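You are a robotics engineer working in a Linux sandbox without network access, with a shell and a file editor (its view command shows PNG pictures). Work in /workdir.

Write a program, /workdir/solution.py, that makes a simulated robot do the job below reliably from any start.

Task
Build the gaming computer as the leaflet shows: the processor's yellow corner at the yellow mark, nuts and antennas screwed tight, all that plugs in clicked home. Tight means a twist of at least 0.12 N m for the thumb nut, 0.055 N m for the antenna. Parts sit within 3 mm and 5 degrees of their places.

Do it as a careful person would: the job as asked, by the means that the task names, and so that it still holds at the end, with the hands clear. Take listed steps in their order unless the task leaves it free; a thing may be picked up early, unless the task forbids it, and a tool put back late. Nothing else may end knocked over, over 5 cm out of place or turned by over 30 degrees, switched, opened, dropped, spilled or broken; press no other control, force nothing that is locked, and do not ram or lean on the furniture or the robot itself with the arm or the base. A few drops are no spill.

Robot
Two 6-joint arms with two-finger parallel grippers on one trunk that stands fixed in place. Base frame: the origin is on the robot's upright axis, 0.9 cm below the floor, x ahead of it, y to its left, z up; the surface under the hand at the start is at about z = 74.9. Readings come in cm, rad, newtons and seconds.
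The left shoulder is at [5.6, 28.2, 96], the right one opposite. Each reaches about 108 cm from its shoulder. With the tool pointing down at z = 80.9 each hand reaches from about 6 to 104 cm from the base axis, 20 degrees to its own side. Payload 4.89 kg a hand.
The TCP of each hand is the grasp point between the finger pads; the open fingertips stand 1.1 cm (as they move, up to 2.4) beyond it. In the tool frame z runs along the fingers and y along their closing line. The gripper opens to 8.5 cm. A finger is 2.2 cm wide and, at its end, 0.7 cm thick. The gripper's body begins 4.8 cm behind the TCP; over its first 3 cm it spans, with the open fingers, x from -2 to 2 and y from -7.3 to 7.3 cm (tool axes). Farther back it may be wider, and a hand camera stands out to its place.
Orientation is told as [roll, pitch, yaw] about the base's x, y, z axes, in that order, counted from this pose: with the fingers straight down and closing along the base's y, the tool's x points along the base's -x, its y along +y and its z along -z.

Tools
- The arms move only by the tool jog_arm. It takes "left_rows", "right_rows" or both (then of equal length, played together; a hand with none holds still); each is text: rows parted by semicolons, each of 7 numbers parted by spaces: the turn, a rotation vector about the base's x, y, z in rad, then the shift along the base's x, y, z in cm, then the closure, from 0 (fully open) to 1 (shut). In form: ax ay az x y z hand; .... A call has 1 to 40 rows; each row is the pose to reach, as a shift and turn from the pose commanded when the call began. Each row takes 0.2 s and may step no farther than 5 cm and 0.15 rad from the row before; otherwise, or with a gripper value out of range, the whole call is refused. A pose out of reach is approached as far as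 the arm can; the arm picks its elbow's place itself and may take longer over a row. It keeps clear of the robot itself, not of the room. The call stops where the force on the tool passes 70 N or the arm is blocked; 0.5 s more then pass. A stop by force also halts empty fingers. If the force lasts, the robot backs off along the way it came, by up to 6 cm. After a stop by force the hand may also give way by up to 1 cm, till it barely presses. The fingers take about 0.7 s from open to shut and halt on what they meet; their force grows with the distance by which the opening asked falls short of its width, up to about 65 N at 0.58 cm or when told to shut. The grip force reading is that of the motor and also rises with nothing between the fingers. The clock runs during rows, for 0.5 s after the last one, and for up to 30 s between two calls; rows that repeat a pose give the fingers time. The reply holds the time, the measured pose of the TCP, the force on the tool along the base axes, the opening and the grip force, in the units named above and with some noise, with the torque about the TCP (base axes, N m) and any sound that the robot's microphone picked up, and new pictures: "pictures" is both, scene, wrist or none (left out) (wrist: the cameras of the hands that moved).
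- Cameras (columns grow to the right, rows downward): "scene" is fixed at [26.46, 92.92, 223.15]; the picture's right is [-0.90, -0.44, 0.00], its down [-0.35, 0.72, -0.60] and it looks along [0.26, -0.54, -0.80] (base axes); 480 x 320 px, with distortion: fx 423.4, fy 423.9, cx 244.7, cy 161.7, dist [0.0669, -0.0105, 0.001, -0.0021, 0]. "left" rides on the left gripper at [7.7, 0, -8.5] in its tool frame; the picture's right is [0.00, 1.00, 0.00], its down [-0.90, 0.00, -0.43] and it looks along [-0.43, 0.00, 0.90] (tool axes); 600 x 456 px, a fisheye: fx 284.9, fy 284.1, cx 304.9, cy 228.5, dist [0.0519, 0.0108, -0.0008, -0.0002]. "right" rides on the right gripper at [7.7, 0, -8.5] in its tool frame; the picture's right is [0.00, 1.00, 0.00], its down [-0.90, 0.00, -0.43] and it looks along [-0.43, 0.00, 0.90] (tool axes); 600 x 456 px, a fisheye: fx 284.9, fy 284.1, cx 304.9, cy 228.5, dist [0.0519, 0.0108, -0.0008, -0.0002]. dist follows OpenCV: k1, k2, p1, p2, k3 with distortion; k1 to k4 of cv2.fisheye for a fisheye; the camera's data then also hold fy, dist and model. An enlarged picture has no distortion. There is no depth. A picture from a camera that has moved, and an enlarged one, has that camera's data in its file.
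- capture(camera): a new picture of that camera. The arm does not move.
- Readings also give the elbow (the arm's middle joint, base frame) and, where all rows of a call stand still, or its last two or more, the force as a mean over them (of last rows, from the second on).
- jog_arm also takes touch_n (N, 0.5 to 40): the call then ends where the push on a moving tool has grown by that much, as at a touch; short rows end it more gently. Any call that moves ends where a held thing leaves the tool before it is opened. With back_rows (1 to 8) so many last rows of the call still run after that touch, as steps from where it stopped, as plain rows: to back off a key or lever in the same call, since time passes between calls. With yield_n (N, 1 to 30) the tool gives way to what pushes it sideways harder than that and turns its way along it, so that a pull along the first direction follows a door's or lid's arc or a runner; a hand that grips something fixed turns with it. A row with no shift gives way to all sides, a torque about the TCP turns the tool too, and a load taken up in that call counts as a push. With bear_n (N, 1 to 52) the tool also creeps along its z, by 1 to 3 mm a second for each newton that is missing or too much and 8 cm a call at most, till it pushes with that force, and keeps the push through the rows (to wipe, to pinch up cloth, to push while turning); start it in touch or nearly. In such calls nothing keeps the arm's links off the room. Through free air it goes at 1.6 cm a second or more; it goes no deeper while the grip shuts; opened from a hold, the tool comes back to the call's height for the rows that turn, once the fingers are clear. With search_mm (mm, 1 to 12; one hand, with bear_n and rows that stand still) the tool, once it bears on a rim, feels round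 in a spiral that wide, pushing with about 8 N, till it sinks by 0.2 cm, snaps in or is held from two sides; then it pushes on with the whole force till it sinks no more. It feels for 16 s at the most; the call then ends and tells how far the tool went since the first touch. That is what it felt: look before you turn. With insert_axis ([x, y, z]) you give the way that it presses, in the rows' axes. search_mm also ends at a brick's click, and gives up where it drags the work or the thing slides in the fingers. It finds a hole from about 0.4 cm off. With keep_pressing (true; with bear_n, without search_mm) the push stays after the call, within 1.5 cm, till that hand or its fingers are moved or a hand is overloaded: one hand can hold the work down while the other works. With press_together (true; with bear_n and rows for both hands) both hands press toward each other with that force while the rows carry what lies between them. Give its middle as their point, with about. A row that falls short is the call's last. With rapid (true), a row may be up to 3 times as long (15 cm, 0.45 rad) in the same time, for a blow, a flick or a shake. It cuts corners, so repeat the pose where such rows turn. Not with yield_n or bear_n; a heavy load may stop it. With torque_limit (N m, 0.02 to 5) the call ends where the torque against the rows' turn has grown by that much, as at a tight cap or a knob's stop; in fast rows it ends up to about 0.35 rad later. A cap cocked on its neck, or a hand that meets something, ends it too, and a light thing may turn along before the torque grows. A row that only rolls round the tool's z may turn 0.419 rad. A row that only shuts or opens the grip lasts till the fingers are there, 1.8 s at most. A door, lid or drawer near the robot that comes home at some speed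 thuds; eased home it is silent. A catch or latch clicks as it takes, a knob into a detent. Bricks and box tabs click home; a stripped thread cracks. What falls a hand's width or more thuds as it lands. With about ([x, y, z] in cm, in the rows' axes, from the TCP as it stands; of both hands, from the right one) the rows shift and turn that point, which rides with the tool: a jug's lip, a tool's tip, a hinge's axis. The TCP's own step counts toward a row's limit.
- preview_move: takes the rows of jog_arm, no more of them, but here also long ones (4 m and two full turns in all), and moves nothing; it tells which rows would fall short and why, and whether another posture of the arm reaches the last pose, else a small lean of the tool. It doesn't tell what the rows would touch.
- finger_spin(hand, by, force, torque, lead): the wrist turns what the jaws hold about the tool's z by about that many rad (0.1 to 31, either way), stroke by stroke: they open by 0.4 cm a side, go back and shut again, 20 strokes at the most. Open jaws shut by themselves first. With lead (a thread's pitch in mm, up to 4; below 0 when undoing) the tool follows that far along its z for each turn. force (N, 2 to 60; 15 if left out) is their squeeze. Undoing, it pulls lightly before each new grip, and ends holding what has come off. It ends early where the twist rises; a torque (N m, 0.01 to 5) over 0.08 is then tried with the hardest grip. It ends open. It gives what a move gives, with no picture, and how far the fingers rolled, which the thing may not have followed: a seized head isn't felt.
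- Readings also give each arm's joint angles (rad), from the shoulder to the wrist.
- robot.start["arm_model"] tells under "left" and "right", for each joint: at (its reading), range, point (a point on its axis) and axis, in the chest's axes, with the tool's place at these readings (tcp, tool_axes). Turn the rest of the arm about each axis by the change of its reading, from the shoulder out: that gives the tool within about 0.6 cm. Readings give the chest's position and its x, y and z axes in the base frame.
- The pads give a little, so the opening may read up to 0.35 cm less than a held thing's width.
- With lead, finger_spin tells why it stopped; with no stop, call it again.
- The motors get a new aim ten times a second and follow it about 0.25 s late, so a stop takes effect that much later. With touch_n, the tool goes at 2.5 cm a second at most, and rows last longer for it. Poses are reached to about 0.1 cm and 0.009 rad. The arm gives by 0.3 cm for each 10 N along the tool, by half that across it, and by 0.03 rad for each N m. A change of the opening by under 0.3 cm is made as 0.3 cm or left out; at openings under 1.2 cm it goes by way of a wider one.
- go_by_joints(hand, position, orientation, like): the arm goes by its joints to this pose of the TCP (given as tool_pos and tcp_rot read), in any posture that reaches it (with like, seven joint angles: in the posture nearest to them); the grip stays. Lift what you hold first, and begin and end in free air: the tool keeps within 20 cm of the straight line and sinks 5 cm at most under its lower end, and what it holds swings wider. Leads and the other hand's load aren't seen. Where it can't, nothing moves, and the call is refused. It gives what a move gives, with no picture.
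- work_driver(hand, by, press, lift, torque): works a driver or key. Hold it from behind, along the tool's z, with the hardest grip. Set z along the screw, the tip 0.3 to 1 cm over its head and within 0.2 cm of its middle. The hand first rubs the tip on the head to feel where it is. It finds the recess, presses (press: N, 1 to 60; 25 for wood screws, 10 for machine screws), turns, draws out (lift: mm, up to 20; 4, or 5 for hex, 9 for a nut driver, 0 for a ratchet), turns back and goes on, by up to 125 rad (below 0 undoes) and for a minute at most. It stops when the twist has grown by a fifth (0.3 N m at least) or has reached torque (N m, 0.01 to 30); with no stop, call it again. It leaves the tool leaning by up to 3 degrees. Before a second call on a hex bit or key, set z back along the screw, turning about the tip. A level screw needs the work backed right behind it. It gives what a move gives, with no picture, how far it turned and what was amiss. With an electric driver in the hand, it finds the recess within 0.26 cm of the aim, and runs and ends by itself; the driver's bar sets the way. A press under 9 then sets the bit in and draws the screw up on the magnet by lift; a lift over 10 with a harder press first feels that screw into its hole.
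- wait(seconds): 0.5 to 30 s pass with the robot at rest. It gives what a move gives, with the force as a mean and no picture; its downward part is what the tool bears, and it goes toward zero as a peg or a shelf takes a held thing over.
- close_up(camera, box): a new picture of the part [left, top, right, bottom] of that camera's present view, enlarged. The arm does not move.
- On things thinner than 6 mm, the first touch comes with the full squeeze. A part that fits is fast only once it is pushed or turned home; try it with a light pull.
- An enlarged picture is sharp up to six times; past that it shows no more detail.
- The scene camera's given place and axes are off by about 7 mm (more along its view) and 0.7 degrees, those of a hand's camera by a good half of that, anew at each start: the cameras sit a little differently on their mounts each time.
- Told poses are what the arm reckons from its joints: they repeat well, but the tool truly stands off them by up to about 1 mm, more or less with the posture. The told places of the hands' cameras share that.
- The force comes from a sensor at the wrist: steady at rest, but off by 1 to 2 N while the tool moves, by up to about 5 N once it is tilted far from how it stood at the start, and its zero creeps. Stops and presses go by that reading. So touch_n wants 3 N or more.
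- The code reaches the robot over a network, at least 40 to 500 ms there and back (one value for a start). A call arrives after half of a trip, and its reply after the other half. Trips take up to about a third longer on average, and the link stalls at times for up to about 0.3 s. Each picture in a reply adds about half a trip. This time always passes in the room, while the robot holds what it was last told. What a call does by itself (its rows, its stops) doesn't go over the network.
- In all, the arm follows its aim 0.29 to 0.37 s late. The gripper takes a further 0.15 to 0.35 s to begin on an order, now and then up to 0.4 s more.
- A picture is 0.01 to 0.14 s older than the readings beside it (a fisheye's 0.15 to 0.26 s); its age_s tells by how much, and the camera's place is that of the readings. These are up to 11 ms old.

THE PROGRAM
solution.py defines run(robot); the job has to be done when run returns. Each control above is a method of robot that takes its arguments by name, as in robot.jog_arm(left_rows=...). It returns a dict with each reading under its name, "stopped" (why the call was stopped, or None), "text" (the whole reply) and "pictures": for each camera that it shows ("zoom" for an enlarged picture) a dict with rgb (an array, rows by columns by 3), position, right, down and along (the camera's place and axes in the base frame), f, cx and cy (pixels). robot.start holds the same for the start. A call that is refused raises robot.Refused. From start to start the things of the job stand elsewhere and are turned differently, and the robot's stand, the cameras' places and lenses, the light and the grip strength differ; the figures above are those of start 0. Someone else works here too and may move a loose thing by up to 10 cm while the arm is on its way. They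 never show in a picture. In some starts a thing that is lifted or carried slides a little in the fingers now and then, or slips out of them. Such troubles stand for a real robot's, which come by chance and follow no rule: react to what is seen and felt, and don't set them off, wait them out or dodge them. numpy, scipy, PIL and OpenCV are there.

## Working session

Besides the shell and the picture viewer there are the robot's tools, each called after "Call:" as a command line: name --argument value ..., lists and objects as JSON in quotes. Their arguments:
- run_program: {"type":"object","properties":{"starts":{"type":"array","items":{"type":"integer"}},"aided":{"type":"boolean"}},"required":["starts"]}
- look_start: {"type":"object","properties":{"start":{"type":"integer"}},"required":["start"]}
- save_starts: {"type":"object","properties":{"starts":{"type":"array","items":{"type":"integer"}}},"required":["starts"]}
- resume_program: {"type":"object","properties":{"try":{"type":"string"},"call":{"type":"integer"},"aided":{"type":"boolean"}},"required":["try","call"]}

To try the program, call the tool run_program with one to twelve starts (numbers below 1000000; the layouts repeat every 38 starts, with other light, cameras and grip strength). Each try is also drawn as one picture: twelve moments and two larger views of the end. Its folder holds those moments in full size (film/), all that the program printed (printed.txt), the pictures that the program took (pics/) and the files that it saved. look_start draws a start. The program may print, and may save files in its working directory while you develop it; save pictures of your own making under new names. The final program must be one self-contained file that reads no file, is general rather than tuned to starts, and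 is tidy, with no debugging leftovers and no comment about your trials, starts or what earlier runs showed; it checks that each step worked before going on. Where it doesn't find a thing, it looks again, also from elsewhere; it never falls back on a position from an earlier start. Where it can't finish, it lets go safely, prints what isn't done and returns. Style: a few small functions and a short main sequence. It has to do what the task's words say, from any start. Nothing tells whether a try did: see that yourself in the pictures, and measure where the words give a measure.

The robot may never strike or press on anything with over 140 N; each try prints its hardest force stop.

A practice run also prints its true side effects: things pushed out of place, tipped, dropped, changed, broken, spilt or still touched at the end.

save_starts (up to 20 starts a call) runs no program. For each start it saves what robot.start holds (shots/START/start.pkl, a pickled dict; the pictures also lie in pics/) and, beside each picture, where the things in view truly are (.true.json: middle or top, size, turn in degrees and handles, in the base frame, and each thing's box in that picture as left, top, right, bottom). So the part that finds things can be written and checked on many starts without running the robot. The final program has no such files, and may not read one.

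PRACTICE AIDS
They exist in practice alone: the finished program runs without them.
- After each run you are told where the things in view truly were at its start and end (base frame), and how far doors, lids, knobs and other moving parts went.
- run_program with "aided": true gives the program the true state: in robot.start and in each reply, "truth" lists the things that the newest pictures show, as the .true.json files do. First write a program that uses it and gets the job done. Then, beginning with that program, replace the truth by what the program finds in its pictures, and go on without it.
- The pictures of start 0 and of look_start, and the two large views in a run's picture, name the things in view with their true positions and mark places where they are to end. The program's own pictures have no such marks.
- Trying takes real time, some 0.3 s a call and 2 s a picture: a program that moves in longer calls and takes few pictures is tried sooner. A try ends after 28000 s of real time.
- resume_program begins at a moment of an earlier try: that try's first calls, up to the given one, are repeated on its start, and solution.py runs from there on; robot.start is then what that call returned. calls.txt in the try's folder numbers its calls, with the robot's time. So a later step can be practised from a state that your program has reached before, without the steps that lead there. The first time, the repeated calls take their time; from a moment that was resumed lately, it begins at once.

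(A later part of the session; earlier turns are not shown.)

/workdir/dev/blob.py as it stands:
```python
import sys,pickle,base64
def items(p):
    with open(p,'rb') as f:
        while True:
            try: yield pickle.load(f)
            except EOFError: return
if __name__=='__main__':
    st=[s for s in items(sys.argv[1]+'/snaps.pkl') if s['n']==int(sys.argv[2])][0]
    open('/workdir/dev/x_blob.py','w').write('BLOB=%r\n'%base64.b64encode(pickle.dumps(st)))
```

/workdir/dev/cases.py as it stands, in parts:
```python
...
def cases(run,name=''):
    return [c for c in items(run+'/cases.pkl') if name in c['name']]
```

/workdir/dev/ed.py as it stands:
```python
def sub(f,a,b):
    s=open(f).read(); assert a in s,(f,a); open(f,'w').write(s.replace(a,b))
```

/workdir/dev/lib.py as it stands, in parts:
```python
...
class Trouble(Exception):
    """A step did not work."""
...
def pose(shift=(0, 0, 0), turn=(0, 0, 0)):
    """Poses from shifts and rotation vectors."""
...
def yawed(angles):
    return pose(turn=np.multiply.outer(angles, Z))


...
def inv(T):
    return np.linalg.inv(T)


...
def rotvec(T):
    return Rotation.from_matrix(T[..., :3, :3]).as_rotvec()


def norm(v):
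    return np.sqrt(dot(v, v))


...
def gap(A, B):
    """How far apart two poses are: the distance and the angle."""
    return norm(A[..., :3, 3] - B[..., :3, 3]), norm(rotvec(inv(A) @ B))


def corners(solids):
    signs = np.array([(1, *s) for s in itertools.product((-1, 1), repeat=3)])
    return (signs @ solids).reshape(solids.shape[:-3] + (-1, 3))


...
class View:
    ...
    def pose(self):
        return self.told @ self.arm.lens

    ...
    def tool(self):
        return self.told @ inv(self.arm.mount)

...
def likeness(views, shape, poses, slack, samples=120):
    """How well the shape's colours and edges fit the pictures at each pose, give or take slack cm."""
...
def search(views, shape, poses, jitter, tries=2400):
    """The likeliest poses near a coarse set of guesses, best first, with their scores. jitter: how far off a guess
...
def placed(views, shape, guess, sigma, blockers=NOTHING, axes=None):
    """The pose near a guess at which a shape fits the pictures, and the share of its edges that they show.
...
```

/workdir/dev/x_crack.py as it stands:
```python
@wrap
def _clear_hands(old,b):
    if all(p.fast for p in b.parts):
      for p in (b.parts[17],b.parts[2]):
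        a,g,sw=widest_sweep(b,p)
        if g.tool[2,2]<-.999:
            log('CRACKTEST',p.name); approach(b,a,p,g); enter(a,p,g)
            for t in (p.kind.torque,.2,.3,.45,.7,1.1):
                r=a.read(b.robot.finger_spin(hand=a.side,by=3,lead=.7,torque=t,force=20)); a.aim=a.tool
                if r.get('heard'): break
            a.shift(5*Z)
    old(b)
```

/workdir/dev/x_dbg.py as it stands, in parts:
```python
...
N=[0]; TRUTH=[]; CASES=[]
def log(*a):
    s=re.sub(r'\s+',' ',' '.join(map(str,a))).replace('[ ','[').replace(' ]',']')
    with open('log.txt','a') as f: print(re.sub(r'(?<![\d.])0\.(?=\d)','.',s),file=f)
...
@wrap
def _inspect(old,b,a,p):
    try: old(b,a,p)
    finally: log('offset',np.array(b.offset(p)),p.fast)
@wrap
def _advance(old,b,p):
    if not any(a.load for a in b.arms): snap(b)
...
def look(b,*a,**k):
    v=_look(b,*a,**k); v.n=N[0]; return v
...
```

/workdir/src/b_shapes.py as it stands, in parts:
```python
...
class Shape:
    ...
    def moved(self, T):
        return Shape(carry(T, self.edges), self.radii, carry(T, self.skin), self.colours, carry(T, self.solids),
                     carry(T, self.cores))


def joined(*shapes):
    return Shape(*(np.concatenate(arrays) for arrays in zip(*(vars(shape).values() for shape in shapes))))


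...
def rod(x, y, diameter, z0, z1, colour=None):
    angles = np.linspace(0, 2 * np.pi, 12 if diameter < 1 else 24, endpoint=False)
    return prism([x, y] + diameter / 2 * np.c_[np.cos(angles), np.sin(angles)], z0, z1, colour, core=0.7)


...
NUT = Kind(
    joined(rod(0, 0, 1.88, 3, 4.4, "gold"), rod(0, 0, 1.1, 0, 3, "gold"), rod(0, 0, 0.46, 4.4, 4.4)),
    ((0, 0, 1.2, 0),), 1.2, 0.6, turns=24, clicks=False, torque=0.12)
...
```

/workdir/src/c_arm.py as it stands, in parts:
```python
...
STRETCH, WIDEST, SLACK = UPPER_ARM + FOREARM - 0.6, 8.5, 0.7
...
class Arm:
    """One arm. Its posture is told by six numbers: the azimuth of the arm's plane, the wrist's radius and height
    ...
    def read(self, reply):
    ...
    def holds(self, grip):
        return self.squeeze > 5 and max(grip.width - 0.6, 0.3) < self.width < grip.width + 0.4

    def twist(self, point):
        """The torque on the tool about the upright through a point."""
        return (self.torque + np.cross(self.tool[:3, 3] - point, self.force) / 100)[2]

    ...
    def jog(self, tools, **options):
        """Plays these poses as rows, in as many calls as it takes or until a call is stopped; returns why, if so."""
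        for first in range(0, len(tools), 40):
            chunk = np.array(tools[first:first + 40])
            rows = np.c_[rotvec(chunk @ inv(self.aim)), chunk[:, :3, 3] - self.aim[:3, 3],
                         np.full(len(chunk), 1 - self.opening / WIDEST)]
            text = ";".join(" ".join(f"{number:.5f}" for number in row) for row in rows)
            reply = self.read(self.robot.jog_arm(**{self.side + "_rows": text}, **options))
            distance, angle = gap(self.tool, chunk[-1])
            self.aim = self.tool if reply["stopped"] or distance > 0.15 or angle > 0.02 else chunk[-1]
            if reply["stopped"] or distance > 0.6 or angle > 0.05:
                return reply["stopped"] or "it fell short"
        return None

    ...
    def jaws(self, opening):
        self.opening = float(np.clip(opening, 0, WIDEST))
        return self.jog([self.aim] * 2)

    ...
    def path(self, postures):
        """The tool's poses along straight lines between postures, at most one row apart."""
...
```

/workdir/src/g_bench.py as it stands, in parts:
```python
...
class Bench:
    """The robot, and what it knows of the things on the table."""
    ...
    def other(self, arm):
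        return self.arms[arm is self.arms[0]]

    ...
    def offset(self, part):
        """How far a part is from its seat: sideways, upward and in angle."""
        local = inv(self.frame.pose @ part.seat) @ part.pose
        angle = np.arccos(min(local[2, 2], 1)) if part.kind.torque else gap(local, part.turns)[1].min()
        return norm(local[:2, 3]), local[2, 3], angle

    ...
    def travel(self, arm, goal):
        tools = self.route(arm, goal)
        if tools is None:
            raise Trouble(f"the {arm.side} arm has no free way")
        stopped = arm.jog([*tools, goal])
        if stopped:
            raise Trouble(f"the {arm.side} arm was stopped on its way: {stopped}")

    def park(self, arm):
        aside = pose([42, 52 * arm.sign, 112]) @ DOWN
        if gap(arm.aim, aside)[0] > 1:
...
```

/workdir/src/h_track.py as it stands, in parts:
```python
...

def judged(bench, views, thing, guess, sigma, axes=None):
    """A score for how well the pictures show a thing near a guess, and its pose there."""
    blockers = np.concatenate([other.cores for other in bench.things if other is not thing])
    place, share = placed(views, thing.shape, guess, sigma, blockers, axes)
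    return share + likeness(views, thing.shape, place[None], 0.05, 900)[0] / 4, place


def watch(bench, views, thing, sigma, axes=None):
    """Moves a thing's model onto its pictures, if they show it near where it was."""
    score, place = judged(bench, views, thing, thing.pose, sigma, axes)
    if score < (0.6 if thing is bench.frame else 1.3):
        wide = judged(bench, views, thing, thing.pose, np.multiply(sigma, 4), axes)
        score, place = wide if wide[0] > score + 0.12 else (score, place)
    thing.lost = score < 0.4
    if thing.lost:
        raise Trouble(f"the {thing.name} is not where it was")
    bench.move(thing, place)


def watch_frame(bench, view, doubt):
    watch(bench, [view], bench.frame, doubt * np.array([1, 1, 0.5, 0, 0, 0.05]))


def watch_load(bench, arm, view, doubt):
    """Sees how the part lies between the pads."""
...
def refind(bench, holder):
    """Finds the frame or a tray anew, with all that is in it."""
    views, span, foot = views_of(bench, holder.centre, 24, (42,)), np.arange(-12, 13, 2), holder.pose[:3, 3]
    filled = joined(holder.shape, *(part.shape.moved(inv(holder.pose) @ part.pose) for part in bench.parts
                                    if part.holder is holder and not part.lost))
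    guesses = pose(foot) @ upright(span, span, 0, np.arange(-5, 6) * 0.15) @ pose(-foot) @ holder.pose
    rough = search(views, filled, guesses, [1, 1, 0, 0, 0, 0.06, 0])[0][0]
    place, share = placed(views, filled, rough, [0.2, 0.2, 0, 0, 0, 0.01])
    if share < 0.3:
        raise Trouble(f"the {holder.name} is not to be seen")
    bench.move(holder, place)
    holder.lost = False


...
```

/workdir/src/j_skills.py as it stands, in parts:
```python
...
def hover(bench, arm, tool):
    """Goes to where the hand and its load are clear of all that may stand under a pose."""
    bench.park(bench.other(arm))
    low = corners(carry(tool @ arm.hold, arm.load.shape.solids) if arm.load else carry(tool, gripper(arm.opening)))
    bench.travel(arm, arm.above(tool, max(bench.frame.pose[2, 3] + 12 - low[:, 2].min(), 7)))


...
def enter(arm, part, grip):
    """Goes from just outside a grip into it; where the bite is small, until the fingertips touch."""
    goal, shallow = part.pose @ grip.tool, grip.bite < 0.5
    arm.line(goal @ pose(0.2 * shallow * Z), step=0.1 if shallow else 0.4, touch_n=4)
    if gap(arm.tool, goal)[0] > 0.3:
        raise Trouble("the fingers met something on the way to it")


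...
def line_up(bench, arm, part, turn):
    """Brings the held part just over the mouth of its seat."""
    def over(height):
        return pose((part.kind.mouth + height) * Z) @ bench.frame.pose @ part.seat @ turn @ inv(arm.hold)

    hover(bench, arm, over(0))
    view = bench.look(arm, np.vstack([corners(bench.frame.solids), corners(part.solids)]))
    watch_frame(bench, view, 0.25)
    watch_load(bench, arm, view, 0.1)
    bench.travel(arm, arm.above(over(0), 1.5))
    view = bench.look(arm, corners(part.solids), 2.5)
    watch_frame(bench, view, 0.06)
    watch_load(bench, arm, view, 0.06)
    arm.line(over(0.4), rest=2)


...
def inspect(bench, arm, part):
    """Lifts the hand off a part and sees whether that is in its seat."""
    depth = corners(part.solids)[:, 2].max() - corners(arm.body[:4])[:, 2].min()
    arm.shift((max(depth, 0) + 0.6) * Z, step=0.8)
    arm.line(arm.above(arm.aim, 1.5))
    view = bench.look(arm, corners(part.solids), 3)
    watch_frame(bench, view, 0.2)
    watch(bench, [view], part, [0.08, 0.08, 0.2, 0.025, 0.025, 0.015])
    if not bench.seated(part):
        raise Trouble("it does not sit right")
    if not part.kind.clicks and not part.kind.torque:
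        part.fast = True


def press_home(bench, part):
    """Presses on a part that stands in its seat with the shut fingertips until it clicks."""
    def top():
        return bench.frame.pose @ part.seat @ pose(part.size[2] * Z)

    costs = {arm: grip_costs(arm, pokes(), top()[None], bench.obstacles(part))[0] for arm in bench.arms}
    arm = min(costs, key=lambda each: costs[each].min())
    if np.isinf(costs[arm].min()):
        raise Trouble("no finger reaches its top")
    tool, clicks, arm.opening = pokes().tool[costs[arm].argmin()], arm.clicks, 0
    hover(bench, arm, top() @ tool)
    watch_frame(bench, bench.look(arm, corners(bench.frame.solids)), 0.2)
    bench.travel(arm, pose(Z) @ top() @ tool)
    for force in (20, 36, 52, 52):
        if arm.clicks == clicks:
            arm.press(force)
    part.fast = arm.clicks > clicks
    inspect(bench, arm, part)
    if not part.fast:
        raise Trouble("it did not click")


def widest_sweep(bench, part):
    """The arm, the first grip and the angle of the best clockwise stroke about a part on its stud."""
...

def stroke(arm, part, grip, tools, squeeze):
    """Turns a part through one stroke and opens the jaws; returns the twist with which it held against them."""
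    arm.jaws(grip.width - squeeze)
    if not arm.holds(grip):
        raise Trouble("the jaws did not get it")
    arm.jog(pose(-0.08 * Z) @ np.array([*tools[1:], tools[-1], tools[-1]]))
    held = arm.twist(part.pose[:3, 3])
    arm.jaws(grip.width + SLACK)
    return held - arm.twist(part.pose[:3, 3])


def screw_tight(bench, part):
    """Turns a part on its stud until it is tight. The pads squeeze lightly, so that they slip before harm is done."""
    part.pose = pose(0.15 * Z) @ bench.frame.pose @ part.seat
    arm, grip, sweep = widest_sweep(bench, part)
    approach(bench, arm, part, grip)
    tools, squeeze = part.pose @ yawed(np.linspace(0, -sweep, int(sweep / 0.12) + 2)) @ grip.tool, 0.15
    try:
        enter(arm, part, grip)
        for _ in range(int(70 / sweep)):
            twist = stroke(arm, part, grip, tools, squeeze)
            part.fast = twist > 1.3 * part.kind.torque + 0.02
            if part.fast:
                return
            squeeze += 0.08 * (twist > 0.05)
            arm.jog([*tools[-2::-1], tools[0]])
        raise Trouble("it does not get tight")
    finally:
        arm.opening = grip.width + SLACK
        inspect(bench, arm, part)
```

```bash
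cd /workdir && python - <<'E'
import sys; sys.path.insert(0,'dev')
from ed import sub
sub('src/b_shapes.py','joined(rod(0, 0, 1.88, 3, 4.4, "gold"), rod(0, 0, 1.1, 0, 3, "gold"), rod(0, 0, 0.46, 4.4, 4.4))','joined(rod(0, 0, 1.84, 3, 4.4, "gold"), rod(0, 0, 1.08, 0, 3, "gold"), rod(0, 0, 0.47, 4.4, 4.4))')
sub('src/c_arm.py','''            self.aim = self.tool if reply["stopped"] or distance > 0.15 or angle > 0.02 else chunk[-1]
            if reply["stopped"] or distance > 0.6 or angle > 0.05:
                return reply["stopped"] or "it fell short"
''','''            if reply["stopped"] or distance > 0.8 or angle > 0.06:
                self.aim = self.tool
                return reply["stopped"] or "it fell short"
            self.aim = chunk[-1]
''')
sub('src/g_bench.py','''            raise Trouble(f"the {arm.side} arm was stopped on its way: {stopped}")
''','''            raise Trouble(f"the {arm.side} arm was stopped on its way: {stopped}")
        if np.any(np.greater(gap(arm.tool, goal), (0.15, 0.02))):
            arm.aim = arm.tool
''')
sub('src/h_track.py','''def judged(bench, views, thing, guess, sigma, axes=None):
    """A score for how well the pictures show a thing near a guess, and its pose there."""
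    blockers = np.concatenate([other.cores for other in bench.things if other is not thing])
    place, share = placed(views, thing.shape, guess, sigma, blockers, axes)
    return share + likeness(views, thing.shape, place[None], 0.05, 900)[0] / 4, place
''','''def filled(bench, thing):
    """The shape of a thing together with the parts that sit firmly in it."""
    parts = [part for part in bench.parts if part.holder is thing and not part.lost]
    return joined(thing.shape, *(part.shape.moved(inv(thing.pose) @ part.pose) for part in parts
                                 if part.fast or thing is not bench.frame))


def judged(bench, views, thing, guess, sigma, axes=None):
    """A score for how well the pictures show a thing near a guess, and its pose there."""
    shape = filled(bench, thing)
    blockers = np.concatenate([other.cores for other in bench.things if other is not thing])
    place, share = placed(views, shape, guess, sigma, blockers, axes)
    return share + likeness(views, shape, place[None], 0.05, 900)[0] / 4, place
''')
sub('src/h_track.py','''    if score < (0.6 if thing is bench.frame else 1.3):
        wide = judged(bench, views, thing, thing.pose, np.multiply(sigma, 4), axes)
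''','''    if score < (0.55 if thing is bench.frame else 1.3):
        wide = judged(bench, views, thing, thing.pose, np.multiply(sigma, 4), axes)
''')
sub('src/h_track.py','''def watch_frame(bench, view, doubt):
    watch(bench, [view], bench.frame, doubt * np.array([1, 1, 0.5, 0, 0, 0.05]))
''','''def watch_frame(bench, arm, doubt, *views):
    """Sees where the frame is now, in a picture of all of it and in any closer ones."""
    whole = bench.look(arm, corners(bench.frame.solids))
    watch(bench, [*views, whole], bench.frame, [doubt, doubt, 0.02, 0, 0, doubt / 15])
''')
sub('src/h_track.py','''    filled = joined(holder.shape, *(part.shape.moved(inv(holder.pose) @ part.pose) for part in bench.parts
                                    if part.holder is holder and not part.lost))
''','''    shape = filled(bench, holder)
''')
sub('src/h_track.py','''    rough = search(views, filled, guesses, [1, 1, 0, 0, 0, 0.06, 0])[0][0]
    place, share = placed(views, filled, rough,''','''    rough = search(views, shape, guesses, [1, 1, 0, 0, 0, 0.06, 0])[0][0]
    place, share = placed(views, shape, rough,''')
sub('src/j_skills.py','''    view = bench.look(arm, np.vstack([corners(bench.frame.solids), corners(part.solids)]))
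    watch_frame(bench, view, 0.25)
    watch_load(bench, arm, view, 0.1)
''','''    watch_frame(bench, arm, 0.25)
    watch_load(bench, arm, bench.look(arm, corners(part.solids), 2.5), 0.1)
''')
sub('src/j_skills.py','watch_frame(bench, view, 0.06)','watch_frame(bench, arm, 0.06, view)')
sub('src/j_skills.py','''    watch_frame(bench, view, 0.2)
    watch(bench, [view], part, [0.08, 0.08, 0.2, 0.025, 0.025, 0.015])
    if not bench.seated(part):
        raise Trouble("it does not sit right")
''','''    watch_frame(bench, arm, 0.2, view)
    seat = part.pose
    watch(bench, [view], part, [0.08, 0.08, 0.2, 0.025, 0.025, 0.015])
    if not bench.seated(part):
        raise Trouble("it does not sit right")
    part.pose = seat
''')
sub('src/j_skills.py','watch_frame(bench, bench.look(arm, corners(bench.frame.solids)), 0.2)','watch_frame(bench, arm, 0.2)')
s=open('src/j_skills.py').read(); i=s.index('def stroke(')
s=s[:i]+'''def stroke(arm, part, grip, tools, squeeze):
    """Turns a part through one stroke and goes back with open jaws; returns the twist with which it held."""
    limit, axis = 1.5 * part.kind.torque + 0.04, part.pose[:3, 3]
    arm.jaws(grip.width - squeeze)
    if not arm.holds(grip):
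        raise Trouble("the jaws did not get it")
    stopped = arm.jog(pose(-0.08 * Z) @ np.array([*tools[1:], tools[-1], tools[-1]]), torque_limit=limit)
    held, reached = arm.twist(axis), gap(tools, arm.tool)[1].argmin()
    arm.jaws(grip.width + SLACK)
    held -= arm.twist(axis)
    arm.jog([*tools[reached::-1], tools[0]])
    return limit if "torque" in str(stopped) else held


def screw_tight(bench, part):
    """Turns a part on its stud until it holds against two strokes in a row."""
    part.pose = pose(0.15 * Z) @ bench.frame.pose @ part.seat
    arm, grip, sweep = widest_sweep(bench, part)
    arm.opening, squeeze, twists = grip.width + SLACK, 0.24, [0]
    hover(bench, arm, part.pose @ grip.tool)
    watch_frame(bench, arm, 0.25)
    bench.travel(arm, pose((grip.bite + 0.8) * Z) @ part.pose @ grip.tool)
    tools = part.pose @ yawed(np.linspace(0, -sweep, int(sweep / 0.12) + 2)) @ grip.tool
    try:
        enter(arm, part, grip)
        while min(twists[-2:]) < 1.3 * part.kind.torque + 0.02:
            if len(twists) > 70 / sweep:
                raise Trouble("it does not get tight")
            twists.append(stroke(arm, part, grip, tools, squeeze))
            squeeze += 0.06 * (min(twists[-2:]) > 0.05)
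        part.fast = True
    finally:
        arm.opening = grip.width + SLACK
        inspect(bench, arm, part)


'''
open('src/j_skills.py','w').write(s)
sub('dev/x_dbg.py','''@wrap
def _inspect(old,b,a,p):
    try: old(b,a,p)
    finally: log('offset',np.array(b.offset(p)),p.fast)
''','''_seated=Bench.seated
def seated(b,p): log('offset',np.array(b.offset(p)),p.fast); return _seated(b,p)
Bench.seated=seated
_jog=Arm.jog
def jog(a,tools,**k):
    r=_jog(a,tools,**k); e=(a.tool-tools[-1])[:3,3]
    with open('miss.txt','a') as f: print(N[0],a.side,int(bool(k)),int(bool(r)),*e.round(3),*rotvec(a.tool@inv(tools[-1])).round(4),file=f)
    if norm(e)>.13 and not r and 'bear_n' not in k: log('miss',e)
    return r
Arm.jog=jog
''')
E
python dev/build.py dev/x_dbg.py dev/x_crack.py; python -c "import solution"; cat > dev/brief.py <<'E'
import sys,re
# one line per part: plans, presses, offsets, troubles
for run in sys.argv[1:]:
    print('##',run); out=''; t=''
    for l in open(run+'/log.txt'):
        l=l.strip()
        if l.startswith('====='): print(out); w=l.split(); out=w[-2][:5]+' '+w[-1]+':'
        elif l.startswith('plan'): w=l.split(); z=re.search(r'z \[(.*?)\]',l); out+=' %s-%s'%(w[1][0].upper(),w[2][:5])+(z.group(1).split()[2] if z else '')
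        elif l.startswith('height'): out+=' h'+l.split()[2]
        elif l.startswith('offset'): out+=' o'+l[7:l.index(']')+1]
        elif l.startswith('stroke'): out+=' %d'%(100*float(l.split()[1]))
        elif re.match('TROUBLE|CRASH|CRACK',l): out+=' **'+(l[8:90] if l[0]=='T' else l[-300:])+';'
        elif re.match(r'\d+ \d+s',l):
            t=l.split()[1]; m=re.search(r'bear_n=(\d+)',l)
            if m: out+=' p'+m.group(1)+'s'*('search' in l)
            m=re.search(r"heard': '(\w+)",l)
            if m: out+=' '+m.group(1).upper()
    print(out,t)
E
```

```text
(no output)
```

Call:
run_program --starts '[0,5,18,3,19,1]' --aided true

```text
start 0: the program ran to its end; ended at 7252 s after 1663 calls; force stops 0; side effects: none; picture: runs/018_start0/film.png
truly, at the start (base frame, cm): computer frame middle [77.7, 2.2, 77.2], turned -90.0 degrees; processor middle [71.6, 38.6, 76.4], turned -93.0 degrees; cooler middle [75.4, 27.0, 77.0], turned -92.0 degrees; thumb nut middle [77.4, 40.4, 77.5], turned -93.0 degrees; cooler fan middle [88.0, 29.7, 76.1], turned -92.0 degrees; antenna middle [90.3, 39.9, 79.6], turned -93.0 degrees; thumb nut middle [77.2, 35.9, 77.5], turned -93.0 degrees; cooler fan middle [87.7, 22.9, 76.1], turned -92.0 degrees; antenna middle [90.2, 35.4, 79.6], turned -93.0 degrees; small heat sink middle [83.8, 37.8, 76.1], turned -93.0 degrees; memory stick middle [76.6, -19.7, 77.3], turned -88.0 degrees; memory stick middle [76.7, -23.6, 77.3], turned -88.0 degrees; power module middle [71.0, -35.4, 77.0], turned -88.0 degrees; sound card middle [74.8, -35.3, 77.8], turned -88.0 degrees; graphics card middle [95.2, -20.1, 78.5], turned -104.0 degrees; purple drive middle [78.8, -34.7, 80.3], turned -88.0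 degrees
truly, at the end (base frame, cm): computer frame middle [77.9, 2.3, 77.2], turned -91.0 degrees; processor middle [81.6, 10.0, 77.4], turned -91.0 degrees; cooler middle [81.6, 10.0, 79.4], turned -91.0 degrees; thumb nut middle [81.6, 5.0, 80.4], turned 139.0 degrees; cooler fan middle [78.8, 10.1, 81.6], turned 89.0 degrees; antenna middle [90.3, 39.9, 79.6], turned -92.0 degrees; thumb nut middle [81.7, 15.0, 80.4], turned 7.0 degrees; cooler fan middle [84.3, 10.0, 81.6], turned -91.0 degrees; antenna middle [90.2, 35.5, 79.6], turned -92.0 degrees; small heat sink middle [73.1, 10.8, 77.9], turned -91.0 degrees; memory stick middle [80.5, 1.5, 78.9], turned -91.0 degrees; memory stick middle [80.5, -1.3, 78.9], turned -91.0 degrees; power module middle [72.1, 0.2, 78.6], turned -91.0 degrees; sound card middle [69.3, -0.1, 79.4], turned -91.0 degrees; graphics card middle [95.2, -20.1, 78.5], turned -104.0 degrees; purple drive middle [78.8, -34.7, 80.3], turned -88.0 degrees
Trying the second fan again: the jaws did not get it
Trying the graphics card again: it is nowhere to be seen
Trying the graphics card again: it is nowhere to be seen
Trying the graphics card again: it is nowhere to be seen
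Trying the graphics card again: it is nowhere to be seen
Trying the graphics card again: it is nowhere to be seen
Trying the graphics card again: no way to take it to its seat was found
Trying the graphics card again: it is nowhere to be seen
Trying the graphics card again: it is nowhere to be seen
Trying the graphics card again: it is nowhere to be seen
Trying the graphics card again: it is nowhere to be seen
Stopped: the graphics card could not be mounted. Not done: graphics card, purple drive, orange drive, teal drive, flash key, first antenna, second antenna

start 5: the program ran to its end; ended at 1335 s after 558 calls; force stops 1, the hardest at 70 N; side effects: none; picture: runs/018_start5/film.png
truly, at the start (base frame, cm): computer frame middle [81.8, 3.2, 75.3], turned 177.0 degrees; processor middle [71.9, 46.4, 74.5], turned -93.0 degrees; cooler middle [75.5, 34.7, 75.2], turned -93.0 degrees; thumb nut middle [77.7, 48.0, 75.6], turned -93.0 degrees; cooler fan middle [88.1, 37.2, 74.2], turned -93.0 degrees; antenna middle [90.6, 47.3, 77.8], turned -93.0 degrees; thumb nut middle [77.5, 43.5, 75.6], turned -93.0 degrees; cooler fan middle [87.7, 30.5, 74.2], turned -93.0 degrees; antenna middle [90.4, 42.8, 77.8], turned -93.0 degrees; small heat sink middle [84.1, 45.4, 74.2], turned -93.0 degrees; memory stick middle [80.0, -15.8, 75.4], turned -89.0 degrees; memory stick middle [80.1, -19.8, 75.4], turned -89.0 degrees; power module middle [74.4, -31.6, 75.2], turned -89.0 degrees; sound card middle [78.2, -31.5, 76.0], turned -89.0 degrees; graphics card middle [93.8, -22.6, 76.9], turned -89.0 degrees; purple drive middle [82.2, -30.9, 78.4], turned -89.0 degrees
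truly, at the end (base frame, cm): computer frame middle [81.3, 3.7, 75.3], turned 178.0 degrees; processor middle [88.9, -0.1, 75.6], turned 178.0 degrees; cooler middle [89.0, -0.1, 77.5], turned 178.0 degrees; thumb nut middle [84.0, 0.1, 78.6], turned 179.0 degrees; cooler fan middle [89.1, 2.7, 79.7], turned 178.0 degrees; antenna middle [90.6, 47.3, 77.8], turned -93.0 degrees; thumb nut middle [93.9, -0.3, 78.6], turned 47.0 degrees; cooler fan middle [88.9, -2.8, 79.7], turned 178.0 degrees; antenna middle [90.4, 42.8, 77.8], turned -93.0 degrees; small heat sink middle [90.0, 8.4, 76.0], turned 178.0 degrees; memory stick middle [80.4, 1.2, 77.0], turned 178.0 degrees; memory stick middle [77.6, 1.3, 77.0], turned 178.0 degrees; power module middle [79.4, 9.6, 76.7], turned 178.0 degrees; sound card middle [79.1, 12.5, 77.5], turned 178.0 degrees; graphics card middle [89.9, 12.3, 78.5], turned 177.0 degrees; purple drive middle [82.2, -30.9, 78.4], turned -89.0 degrees
Trying the first memory stick again: the left arm was stopped on its way: it fell short
Trying the graphics card again: the frame is not where it was
Trying the graphics card again: the frame is not where it was
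Trying the graphics card again: the frame is not where it was
Trying the graphics card again: the frame is not where it was
Trying the graphics card again: the frame is not where it was
Trying the graphics card again: the frame is not where it was
Trying the graphics card again: the frame is not where it was
Trying the graphics card again: the frame is not where it was
Trying the graphics card again: the frame is not where it was
Stopped: the graphics card could not be mounted. Not done: graphics card, purple drive, orange drive, teal drive, flash key, first antenna, second antenna

start 18: the program ran to its end; ended at 4730 s after 1292 calls; force stops 0; side effects: pc2 graphics on the floor; picture: runs/018_start18/film.png
truly, at the start (base frame, cm): computer frame middle [84.1, 1.2, 76.1], turned -141.0 degrees; processor middle [75.0, 39.7, 75.2], turned -88.0 degrees; cooler middle [79.9, 28.1, 75.9], turned -88.0 degrees; thumb nut middle [80.8, 42.0, 76.4], turned -88.0 degrees; cooler fan middle [92.6, 32.0, 74.9], turned -88.0 degrees; antenna middle [94.2, 42.6, 78.6], turned -88.0 degrees; thumb nut middle [81.0, 37.4, 76.4], turned -88.0 degrees; cooler fan middle [92.9, 25.0, 74.9], turned -88.0 degrees; antenna middle [94.4, 38.0, 78.6], turned -88.0 degrees; small heat sink middle [87.6, 40.0, 74.9], turned -88.0 degrees; memory stick middle [82.5, -23.2, 76.2], turned -88.0 degrees; memory stick middle [82.7, -27.3, 76.2], turned -88.0 degrees; power module middle [77.0, -39.5, 75.9], turned -88.0 degrees; sound card middle [80.9, -39.4, 76.8], turned -88.0 degrees; graphics card middle [96.9, -30.0, 77.7], turned -88.0 degrees; purple drive middle [85.0, -38.7, 79.3], turned -88.0 degrees
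truly, at the end (base frame, cm): computer frame middle [82.6, 1.1, 76.1], turned -144.0 degrees; processor middle [91.2, 2.9, 76.3], turned -144.0 degrees; cooler middle [91.2, 2.9, 78.4], turned -144.0 degrees; thumb nut middle [87.1, -0.2, 79.4], turned 146.0 degrees; cooler fan middle [89.6, 5.2, 80.6], turned -144.0 degrees; antenna middle [94.1, 42.8, 78.6], turned -88.0 degrees; thumb nut middle [95.4, 5.9, 79.4], turned -21.0 degrees; cooler fan middle [92.9, 0.7, 80.6], turned -144.0 degrees; antenna middle [94.4, 38.2, 78.6], turned -88.0 degrees; small heat sink middle [86.6, 10.4, 76.8], turned -144.0 degrees; memory stick middle [83.5, -1.5, 77.8], turned -144.0 degrees; memory stick middle [81.2, -3.2, 77.8], turned -143.0 degrees; power module middle [77.3, 4.6, 77.5], turned -143.0 degrees; sound card middle [75.1, 6.8, 78.3], turned -143.0 degrees; graphics card middle [48.7, -15.1, 0.9], turned -10.0 degrees; purple drive middle [85.3, -38.7, 79.3], turned -88.0 degrees
Trying the sound card again: it does not go into its seat
Trying the sound card again: it does not go into its seat
Trying the graphics card again: it is nowhere to be seen
Trying the graphics card again: it is nowhere to be seen
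Trying the graphics card again: it is nowhere to be seen
Trying the graphics card again: it is nowhere to be seen
Trying the graphics card again: it has slid in the fingers
Trying the graphics card again: the graphics card is not where it was
Trying the graphics card again: the graphics card is not where it was
Trying the graphics card again: the right arm has no free way
Trying the graphics card again: the right arm was stopped on its way: it fell short
Trying the graphics card again: the right arm was stopped on its way: it fell short
Stopped: the graphics card could not be mounted. Not done: graphics card, purple drive, orange drive, teal drive, flash key, first antenna, second antenna

start 3: the program ran to its end; ended at 2531 s after 875 calls; force stops 2, the hardest at 78 N; side effects: none; picture: runs/018_start3/film.png
truly, at the start (base frame, cm): computer frame middle [78.2, 1.3, 75.8], turned 6.0 degrees; processor middle [71.6, 39.0, 74.9], turned -92.0 degrees; cooler middle [75.5, 27.5, 75.6], turned -92.0 degrees; thumb nut middle [77.4, 40.7, 76.0], turned -92.0 degrees; cooler fan middle [87.8, 30.3, 74.6], turned -92.0 degrees; antenna middle [90.2, 40.3, 78.2], turned -92.0 degrees; thumb nut middle [77.2, 36.3, 76.0], turned -92.0 degrees; cooler fan middle [87.6, 23.7, 74.6], turned -92.0 degrees; antenna middle [90.0, 35.9, 78.2], turned -92.0 degrees; small heat sink middle [83.7, 38.4, 74.6], turned -92.0 degrees; memory stick middle [74.8, -24.0, 75.8], turned -91.0 degrees; memory stick middle [74.8, -28.0, 75.8], turned -91.0 degrees; power module middle [68.7, -39.4, 75.6], turned -91.0 degrees; sound card middle [72.4, -39.5, 76.4], turned -91.0 degrees; graphics card middle [96.4, -30.9, 74.6], turned 94.0 degrees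; purple drive middle [76.4, -39.0, 78.8], turned -91.0 degrees
truly, at the end (base frame, cm): computer frame middle [76.3, -0.5, 75.8], turned 3.0 degrees; processor middle [68.5, 2.6, 76.0], turned 3.0 degrees; cooler middle [68.4, 2.5, 77.9], turned 3.0 degrees; thumb nut middle [73.3, 2.9, 79.0], turned -45.0 degrees; cooler fan middle [68.5, -0.2, 80.1], turned 3.0 degrees; antenna middle [61.7, -3.3, 81.3], turned 78.0 degrees; thumb nut middle [63.5, 2.3, 78.9], turned 146.0 degrees; cooler fan middle [68.2, 5.2, 80.1], turned 4.0 degrees; antenna middle [61.1, 7.0, 81.3], turned 67.0 degrees; small heat sink middle [68.2, -5.9, 76.4], turned -176.0 degrees; memory stick middle [76.9, 2.1, 77.4], turned 3.0 degrees; memory stick middle [79.7, 2.3, 77.4], turned 4.0 degrees; power module middle [78.8, -6.1, 77.1], turned 4.0 degrees; sound card middle [79.4, -8.9, 77.9], turned 3.0 degrees; graphics card middle [68.7, -9.7, 78.8], turned 3.0 degrees; purple drive middle [87.8, -1.2, 80.2], turned 4.0 degrees
Trying the heat sink again: it did not click
Trying the heat sink again: it does not go into its seat
Trying the heat sink again: it does not go into its seat
Trying the heat sink again: it has slid in the fingers
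Trying the second memory stick again: it does not go into its seat
Trying the second memory stick again: it has slid in the fingers
Trying the power module again: it does not go into its seat
Trying the power module again: it does not go into its seat
Trying the power module again: it does not go into its seat
Trying the power module again: it does not go into its seat
Trying the power module again: it does not go into its seat
Trying the power module again: it does not go into its seat
Trying the power module again: it does not go into its seat
Trying the purple drive again: it has slid in the fingers
The computer is built.

start 19: the program ran to its end; ended at 1944 s after 767 calls; force stops 0; side effects: none; picture: runs/018_start19/film.png
truly, at the start (base frame, cm): computer frame middle [82.1, 9.8, 76.4], turned 24.0 degrees; processor middle [68.9, 46.1, 75.6], turned -87.0 degrees; cooler middle [73.5, 35.7, 76.2], turned -87.0 degrees; thumb nut middle [74.2, 48.3, 76.7], turned -87.0 degrees; cooler fan middle [85.0, 39.4, 75.3], turned -87.0 degrees; antenna middle [86.3, 49.1, 78.7], turned -87.0 degrees; thumb nut middle [74.4, 44.1, 76.7], turned -87.0 degrees; cooler fan middle [85.4, 33.1, 75.3], turned -87.0 degrees; antenna middle [86.5, 44.9, 78.7], turned -87.0 degrees; small heat sink middle [80.4, 46.6, 75.3], turned -87.0 degrees; memory stick middle [81.8, -11.7, 76.5], turned -82.0 degrees; memory stick middle [82.4, -15.4, 76.5], turned -82.0 degrees; power module middle [78.4, -27.0, 76.2], turned -82.0 degrees; sound card middle [81.9, -26.5, 77.0], turned -82.0 degrees; graphics card middle [104.7, -20.0, 75.3], turned 87.0 degrees; purple drive middle [85.5, -25.5, 79.3], turned -82.0 degrees
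truly, at the end (base frame, cm): computer frame middle [82.0, 10.0, 76.4], turned 23.0 degrees; processor middle [74.0, 10.1, 76.6], turned 23.0 degrees; cooler middle [73.9, 10.0, 78.4], turned 24.0 degrees; thumb nut middle [78.3, 12.0, 79.4], turned -91.0 degrees; cooler fan middle [75.0, 7.7, 80.5], turned 24.0 degrees; antenna middle [69.9, 2.7, 81.7], turned -146.0 degrees; thumb nut middle [69.7, 8.3, 79.4], turned 120.0 degrees; cooler fan middle [72.9, 12.4, 80.5], turned 114.0 degrees; antenna middle [66.0, 11.7, 81.7], turned -144.0 degrees; small heat sink middle [76.6, 2.5, 77.0], turned 24.0 degrees; memory stick middle [81.7, 12.5, 77.9], turned 24.0 degrees; memory stick middle [84.1, 13.5, 77.9], turned 23.0 degrees; power module middle [86.0, 5.9, 77.7], turned 23.0 degrees; sound card middle [87.5, 3.5, 78.4], turned 24.0 degrees; graphics card middle [78.2, -0.7, 79.3], turned 23.0 degrees; purple drive middle [92.5, 13.1, 80.6], turned 24.0 degrees
Trying the cooler again: it slipped out of the fingers
Trying the first fan again: the fingers met something on the way to it
Trying the first fan again: the left tray is not to be seen
Trying the first fan again: it has slid in the fingers
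The computer is built.

start 1: the program ran to its end; ended at 2037 s after 780 calls; force stops 0; side effects: none; picture: runs/018_start1/film.png
truly, at the start (base frame, cm): computer frame middle [84.4, 2.6, 76.6], turned -77.0 degrees; processor middle [70.9, 39.2, 75.8], turned -81.0 degrees; cooler middle [76.8, 28.7, 76.5], turned -81.0 degrees; thumb nut middle [76.2, 42.0, 76.9], turned -81.0 degrees; cooler fan middle [88.4, 33.8, 75.5], turned -81.0 degrees; antenna middle [88.8, 43.9, 79.0], turned -81.0 degrees; thumb nut middle [76.9, 37.6, 76.9], turned -81.0 degrees; cooler fan middle [89.4, 27.2, 75.5], turned -81.0 degrees; antenna middle [89.4, 39.6, 79.0], turned -81.0 degrees; small heat sink middle [82.8, 40.8, 75.5], turned -81.0 degrees; memory stick middle [84.3, -21.0, 76.7], turned -82.0 degrees; memory stick middle [84.9, -24.9, 76.7], turned -82.0 degrees; power module middle [80.6, -37.0, 76.5], turned -82.0 degrees; sound card middle [84.3, -36.5, 77.2], turned -82.0 degrees; graphics card middle [101.8, -25.6, 76.7], turned -82.0 degrees; purple drive middle [88.1, -35.5, 79.6], turned -82.0 degrees
truly, at the end (base frame, cm): computer frame middle [84.5, 2.6, 76.6], turned -77.0 degrees; processor middle [86.2, 10.8, 76.8], turned -77.0 degrees; cooler middle [86.2, 10.9, 78.8], turned -77.0 degrees; thumb nut middle [87.3, 6.1, 79.8], turned -131.0 degrees; cooler fan middle [83.5, 10.3, 80.9], turned -77.0 degrees; antenna middle [79.3, 16.4, 82.1], turned 114.0 degrees; thumb nut middle [85.1, 15.6, 79.8], turned 65.0 degrees; cooler fan middle [88.8, 11.5, 80.9], turned -76.0 degrees; antenna middle [89.3, 18.8, 82.2], turned 119.0 degrees; small heat sink middle [77.9, 9.6, 77.3], turned -76.0 degrees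; memory stick middle [87.2, 2.4, 78.2], turned -77.0 degrees; memory stick middle [87.8, -0.3, 78.2], turned -77.0 degrees; power module middle [79.5, -0.8, 78.0], turned -77.0 degrees; sound card middle [76.8, -1.8, 78.8], turned -77.0 degrees; graphics card middle [74.2, 8.5, 79.7], turned -77.0 degrees; purple drive middle [85.8, -8.8, 81.0], turned -77.0 degrees
Trying the first thumb nut again: the frame is not where it was
Trying the graphics card again: the fingers met something on the way to it
Trying the graphics card again: it has slid in the fingers
The computer is built.
```

```bash
cd /workdir
python dev/brief.py runs/018_start{1,19,3}
```

```text
## runs/018_start1

proce 24: L-mount-1. p8 h-.06 o[.05 -.07 0.]
coole 45: L-mount-1. p8 h.18 o[.08 .12 .02]
nut 66: L-mount-1. **80 first thumb nut the frame is not where it was; L-mount-1. p8 h.45 o[.09 .29 0.] 0 2 0 0 0 1 1 0 -1 1 0 0 1 1 2 6 7 22 22 o[.03 .01 0.]
nut 179: L-mount-1. p8 h.43 o[.04 .32 0.] 0 0 1 0 -1 0 0 0 0 1 0 1 2 22 22 o[.03 .04 0.]
fan 268: L-mount-1. p8 h.09 p25 h.06 p38 SNAP h-.06 o[.09 -.12 .01]
fan 291: L-mount-1. p8 h.07 p25 SNAP h-.12 o[.07 -.07 .01]
sink 313: L-mount-1. p8 SNAP h.03 o[.08 .15 .03]
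stick 334: R-mount-.99 p8 SNAP h-.01 o[.02 -0. .01]
stick 356: R-mount-.97 p8 SNAP h-.01 o[.03 -.01 .01]
modul 377: R-mount-1. p8 h.47 p25 SNAP h-.09 o[.03 .01 0.]
card 399: R-mount-1. p8 h.6 p15 h.53 p25 h.48 p38 SNAP h-.03 o[.02 -.02 .01]
card 423: o[45.33 .88 1.45] R-push o[47.9 .3 1.46] R-push o[47.28 .33 1.54] R-push o[46.67 .34 1.63] R-push o[45.64 .4 1.69] R-hand_0. **507 graphics card the fingers met something on the way to it; o[45.6 .44 1.69] R-hand_0. **527 graphics card it has slid in the fingers; R-hand_.01 L-mount-.99 p8 h.06 p25 h.04 p38 h-.01 p52 SNAP h-.06 o[.07 .04 .01]
drive 553: R-mount-1. p8 h.9 p25 SNAP h-.05 o[.02 .02 0.]
drive 576: R-mount-1. p8 h.99 p25 SNAP h-.1 o[.01 -0. .01]
drive 598: R-mount-.99 p8 h.86 p25 SNAP h.01 o[.02 0. 0.]
key 620: R-mount-.97 p8 h.67 p15 h.41 p25 SNAP h.08 o[.03 .05 .01]
anten 643: L-mount-1. p8 h.39 o[.02 .24 0.] 0 0 0 0 0 -1 12 12 o[0. .06 .01]
anten 705: L-mount-1. p8 h.41 o[.03 .24 0.] 1 0 0 1 -1 1 12 12 o[.01 .1 0.] **CRACKTEST second antenna; 2036s
## runs/018_start19

proce 24: L-mount-1. p8 h-.04 o[.11 -.11 .04]
coole 45: L-mount-1. **53 cooler it slipped out of the fingers; o[25.76 -2.12 1.21] L-mount-1. p8 h.12 o[.02 .01 .02]
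nut 83: L-mount-1. p8 h.35 o[.04 .28 0.] 0 1 0 -2 1 1 -1 0 1 2 0 0 22 6 22 22 o[.01 0. 0.]
nut 176: L-mount-1. p8 h.31 o[.04 .3 0.] 0 0 0 2 -1 1 1 -1 1 0 2 22 1 22 7 9 8 22 22 o[.05 .07 0.]
fan 281: L-mount-1. **288 first fan the fingers met something on the way to it; **291 first fan the left tray is not to be seen; o[22.02 -5.13 .38] L-mount-1. **312 first fan it has slid in the fingers; L-mount-1. p8 SNAP h-.08 o[.14 -.03 .02]
fan 325: L-mount-.99 p8 SNAP h-.04 o[.1 -.03 0.]
sink 346: L-mount-1. p8 h.21 p25 SNAP h.07 o[.08 .14 .02]
stick 368: L-mount-.97 p8 SNAP h.02 o[.02 .01 0.]
stick 389: L-mount-.97 p8 SNAP h0. o[.01 -0. 0.]
modul 410: R-set_d-1. L-mount-1. p8 h.56 p25 SNAP h-.09 o[.08 .03 .03]
card 448: R-hand_-.71 L-mount-.71 p8 h.51 p25 h.25 p38 SNAP h-.09 o[.01 .04 .01]
card 482: o[30.62 -.03 1.85] R-push o[33.38 .05 1.69] R-hand_0. L-mount-1. p8 h.61 p15 h.45 p25 h.37 p38 h.26 p52 h-.47 o[.1 .1 .01] p20 p36 SNAP o[.14 .17 .01]
drive 554: R-mount-.87 p8 h1.1 p25 SNAP h.02 o[.03 .02 .01]
drive 577: R-mount-.87 p8 h1.06 p25 SNAP h.01 o[.05 .02 .01]
drive 599: R-mount-.87 p8 h1. p25 SNAP h-.06 o[.01 -.01 0.]
key 621: L-mount-.92 p8 h.61 p25 SNAP h.25 o[.02 .15 .01]
anten 644: L-mount-1. p8 h.27 o[.02 .22 0.] -1 0 0 1 12 12 o[0. -.02 .01]
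anten 698: L-mount-1. p8 h.27 o[.01 .2 .01] -1 -1 -1 -2 12 12 o[.03 .07 0.] **CRACKTEST second antenna; 1944s
## runs/018_start3

proce 24: L-mount-1. p8 h-.01 o[0. .03 .01]
coole 45: L-mount-1. p8 h.11 o[.06 .11 .01]
nut 66: L-mount-1. p8 h.43 o[.05 .37 0.] 0 -1 -1 1 0 -2 2 2 2 0 1 0 0 2 22 6 22 22 o[.03 .04 0.]
nut 168: L-mount-1. p8 h.45 o[.05 .35 .01] -1 1 -2 1 0 1 -2 1 -1 -2 1 1 8 22 22 o[.03 .07 0.]
fan 258: L-mount-1. p8 h.02 p25 h.01 p38 h-.01 p52 h-.33 o[.11 .03 .01] p20 p36 p52 SNAP o[.12 -.05 .03]
fan 292: L-mount-1. p8 h.05 p25 h.04 p38 h-.12 p52 h-.34 o[.05 .07 0.] p20 p36 p52 SNAP o[.11 -.05 .02]
sink 326: L-mount-1. p8 h.22 p25 h.19 p38 h.12 p52 h-.32 o[.07 .25 .03] p20 p36 p52 p52 o[.03 .12 .01] **361 heat sink it did not click; o[.43 .59 0.] R-mount-1. p8 h.68 p15 h.66 p10s h.53 **394 heat sink it does not go into its seat; R-mount-1. p8 h.35 p15 h.34 p10s h.33 **405 heat sink it does not go into its seat; R-mount-1. **411 heat sink it has slid in the fingers; R-mount-1. p8 h.27 p25 h.25 p38 h-.03 p52 SNAP h-.8 o[.07 .12 .03]
stick 427: R-mount-1. p8 SNAP h.02 o[.08 .02 .02]
stick 448: R-mount-1. p8 h.59 p15 h.57 p10s h.51 **467 second memory stick it does not go into its seat; R-mount-1. **470 second memory stick it has slid in the fingers; R-mount-1. p8 SNAP h.03 o[.03 0. .01]
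modul 483: R-mount-1. p8 h.77 p15 h.69 p10s h.81 **502 power module it does not go into its seat; R-mount-1. p8 h.71 p15 h.62 p10s h.7 **513 power module it does not go into its seat; R-mount-1. p8 h.69 p15 h.61 p10s h.67 **524 power module it does not go into its seat; R-mount-1. p8 h.71 p15 h.64 p10s h.73 **535 power module it does not go into its seat; R-mount-1. p8 h.69 p15 h.64 p10s h.69 **546 power module it does not go into its seat; R-mount-1. p8 h.75 p15 h.68 p10s h.75 **557 power module it does not go into its seat; R-mount-1. p8 h.69 p15 h.62 p10s h.74 **568 power module it does not go into its seat; R-mount-1. p8 h.69 p15 h.62 p10s h.57 p25 h.35 p38 h.13 p52 SNAP h-.57 o[.04 .08 .02]
card 586: R-mount-1. p8 h.54 p25 h.26 p38 SNAP h-.13 o[.02 0. 0.]
card 609: o[33.12 .07 2.11] R-hand_0. L-mount-.99 p8 h.26 p25 h.25 p38 SNAP h.11 o[.03 .02 0.]
drive 653: R-mount-.97 **665 purple drive it has slid in the fingers; R-mount-.97 p8 h.78 p25 SNAP h.02 o[.06 .03 .01]
drive 679: R-mount-.99 p8 h.55 p25 SNAP h-0. o[.01 0. 0.]
drive 701: R-mount-.97 p8 h.69 p25 SNAP h-.01 o[.06 -.01 .01]
key 723: R-mount-.92 p8 h.4 p25 SNAP h.04 o[.1 .12 .08]
anten 745: L-mount-1. p8 h.4 o[.09 .14 .01] 1 1 -1 0 -1 12 12 o[.02 .15 0.]
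anten 803: L-mount-1. p8 h.35 o[0. .25 0.] 2 -1 1 0 1 12 12 o[.01 .02 .01] **CRACKTEST second antenna; 2530s
```

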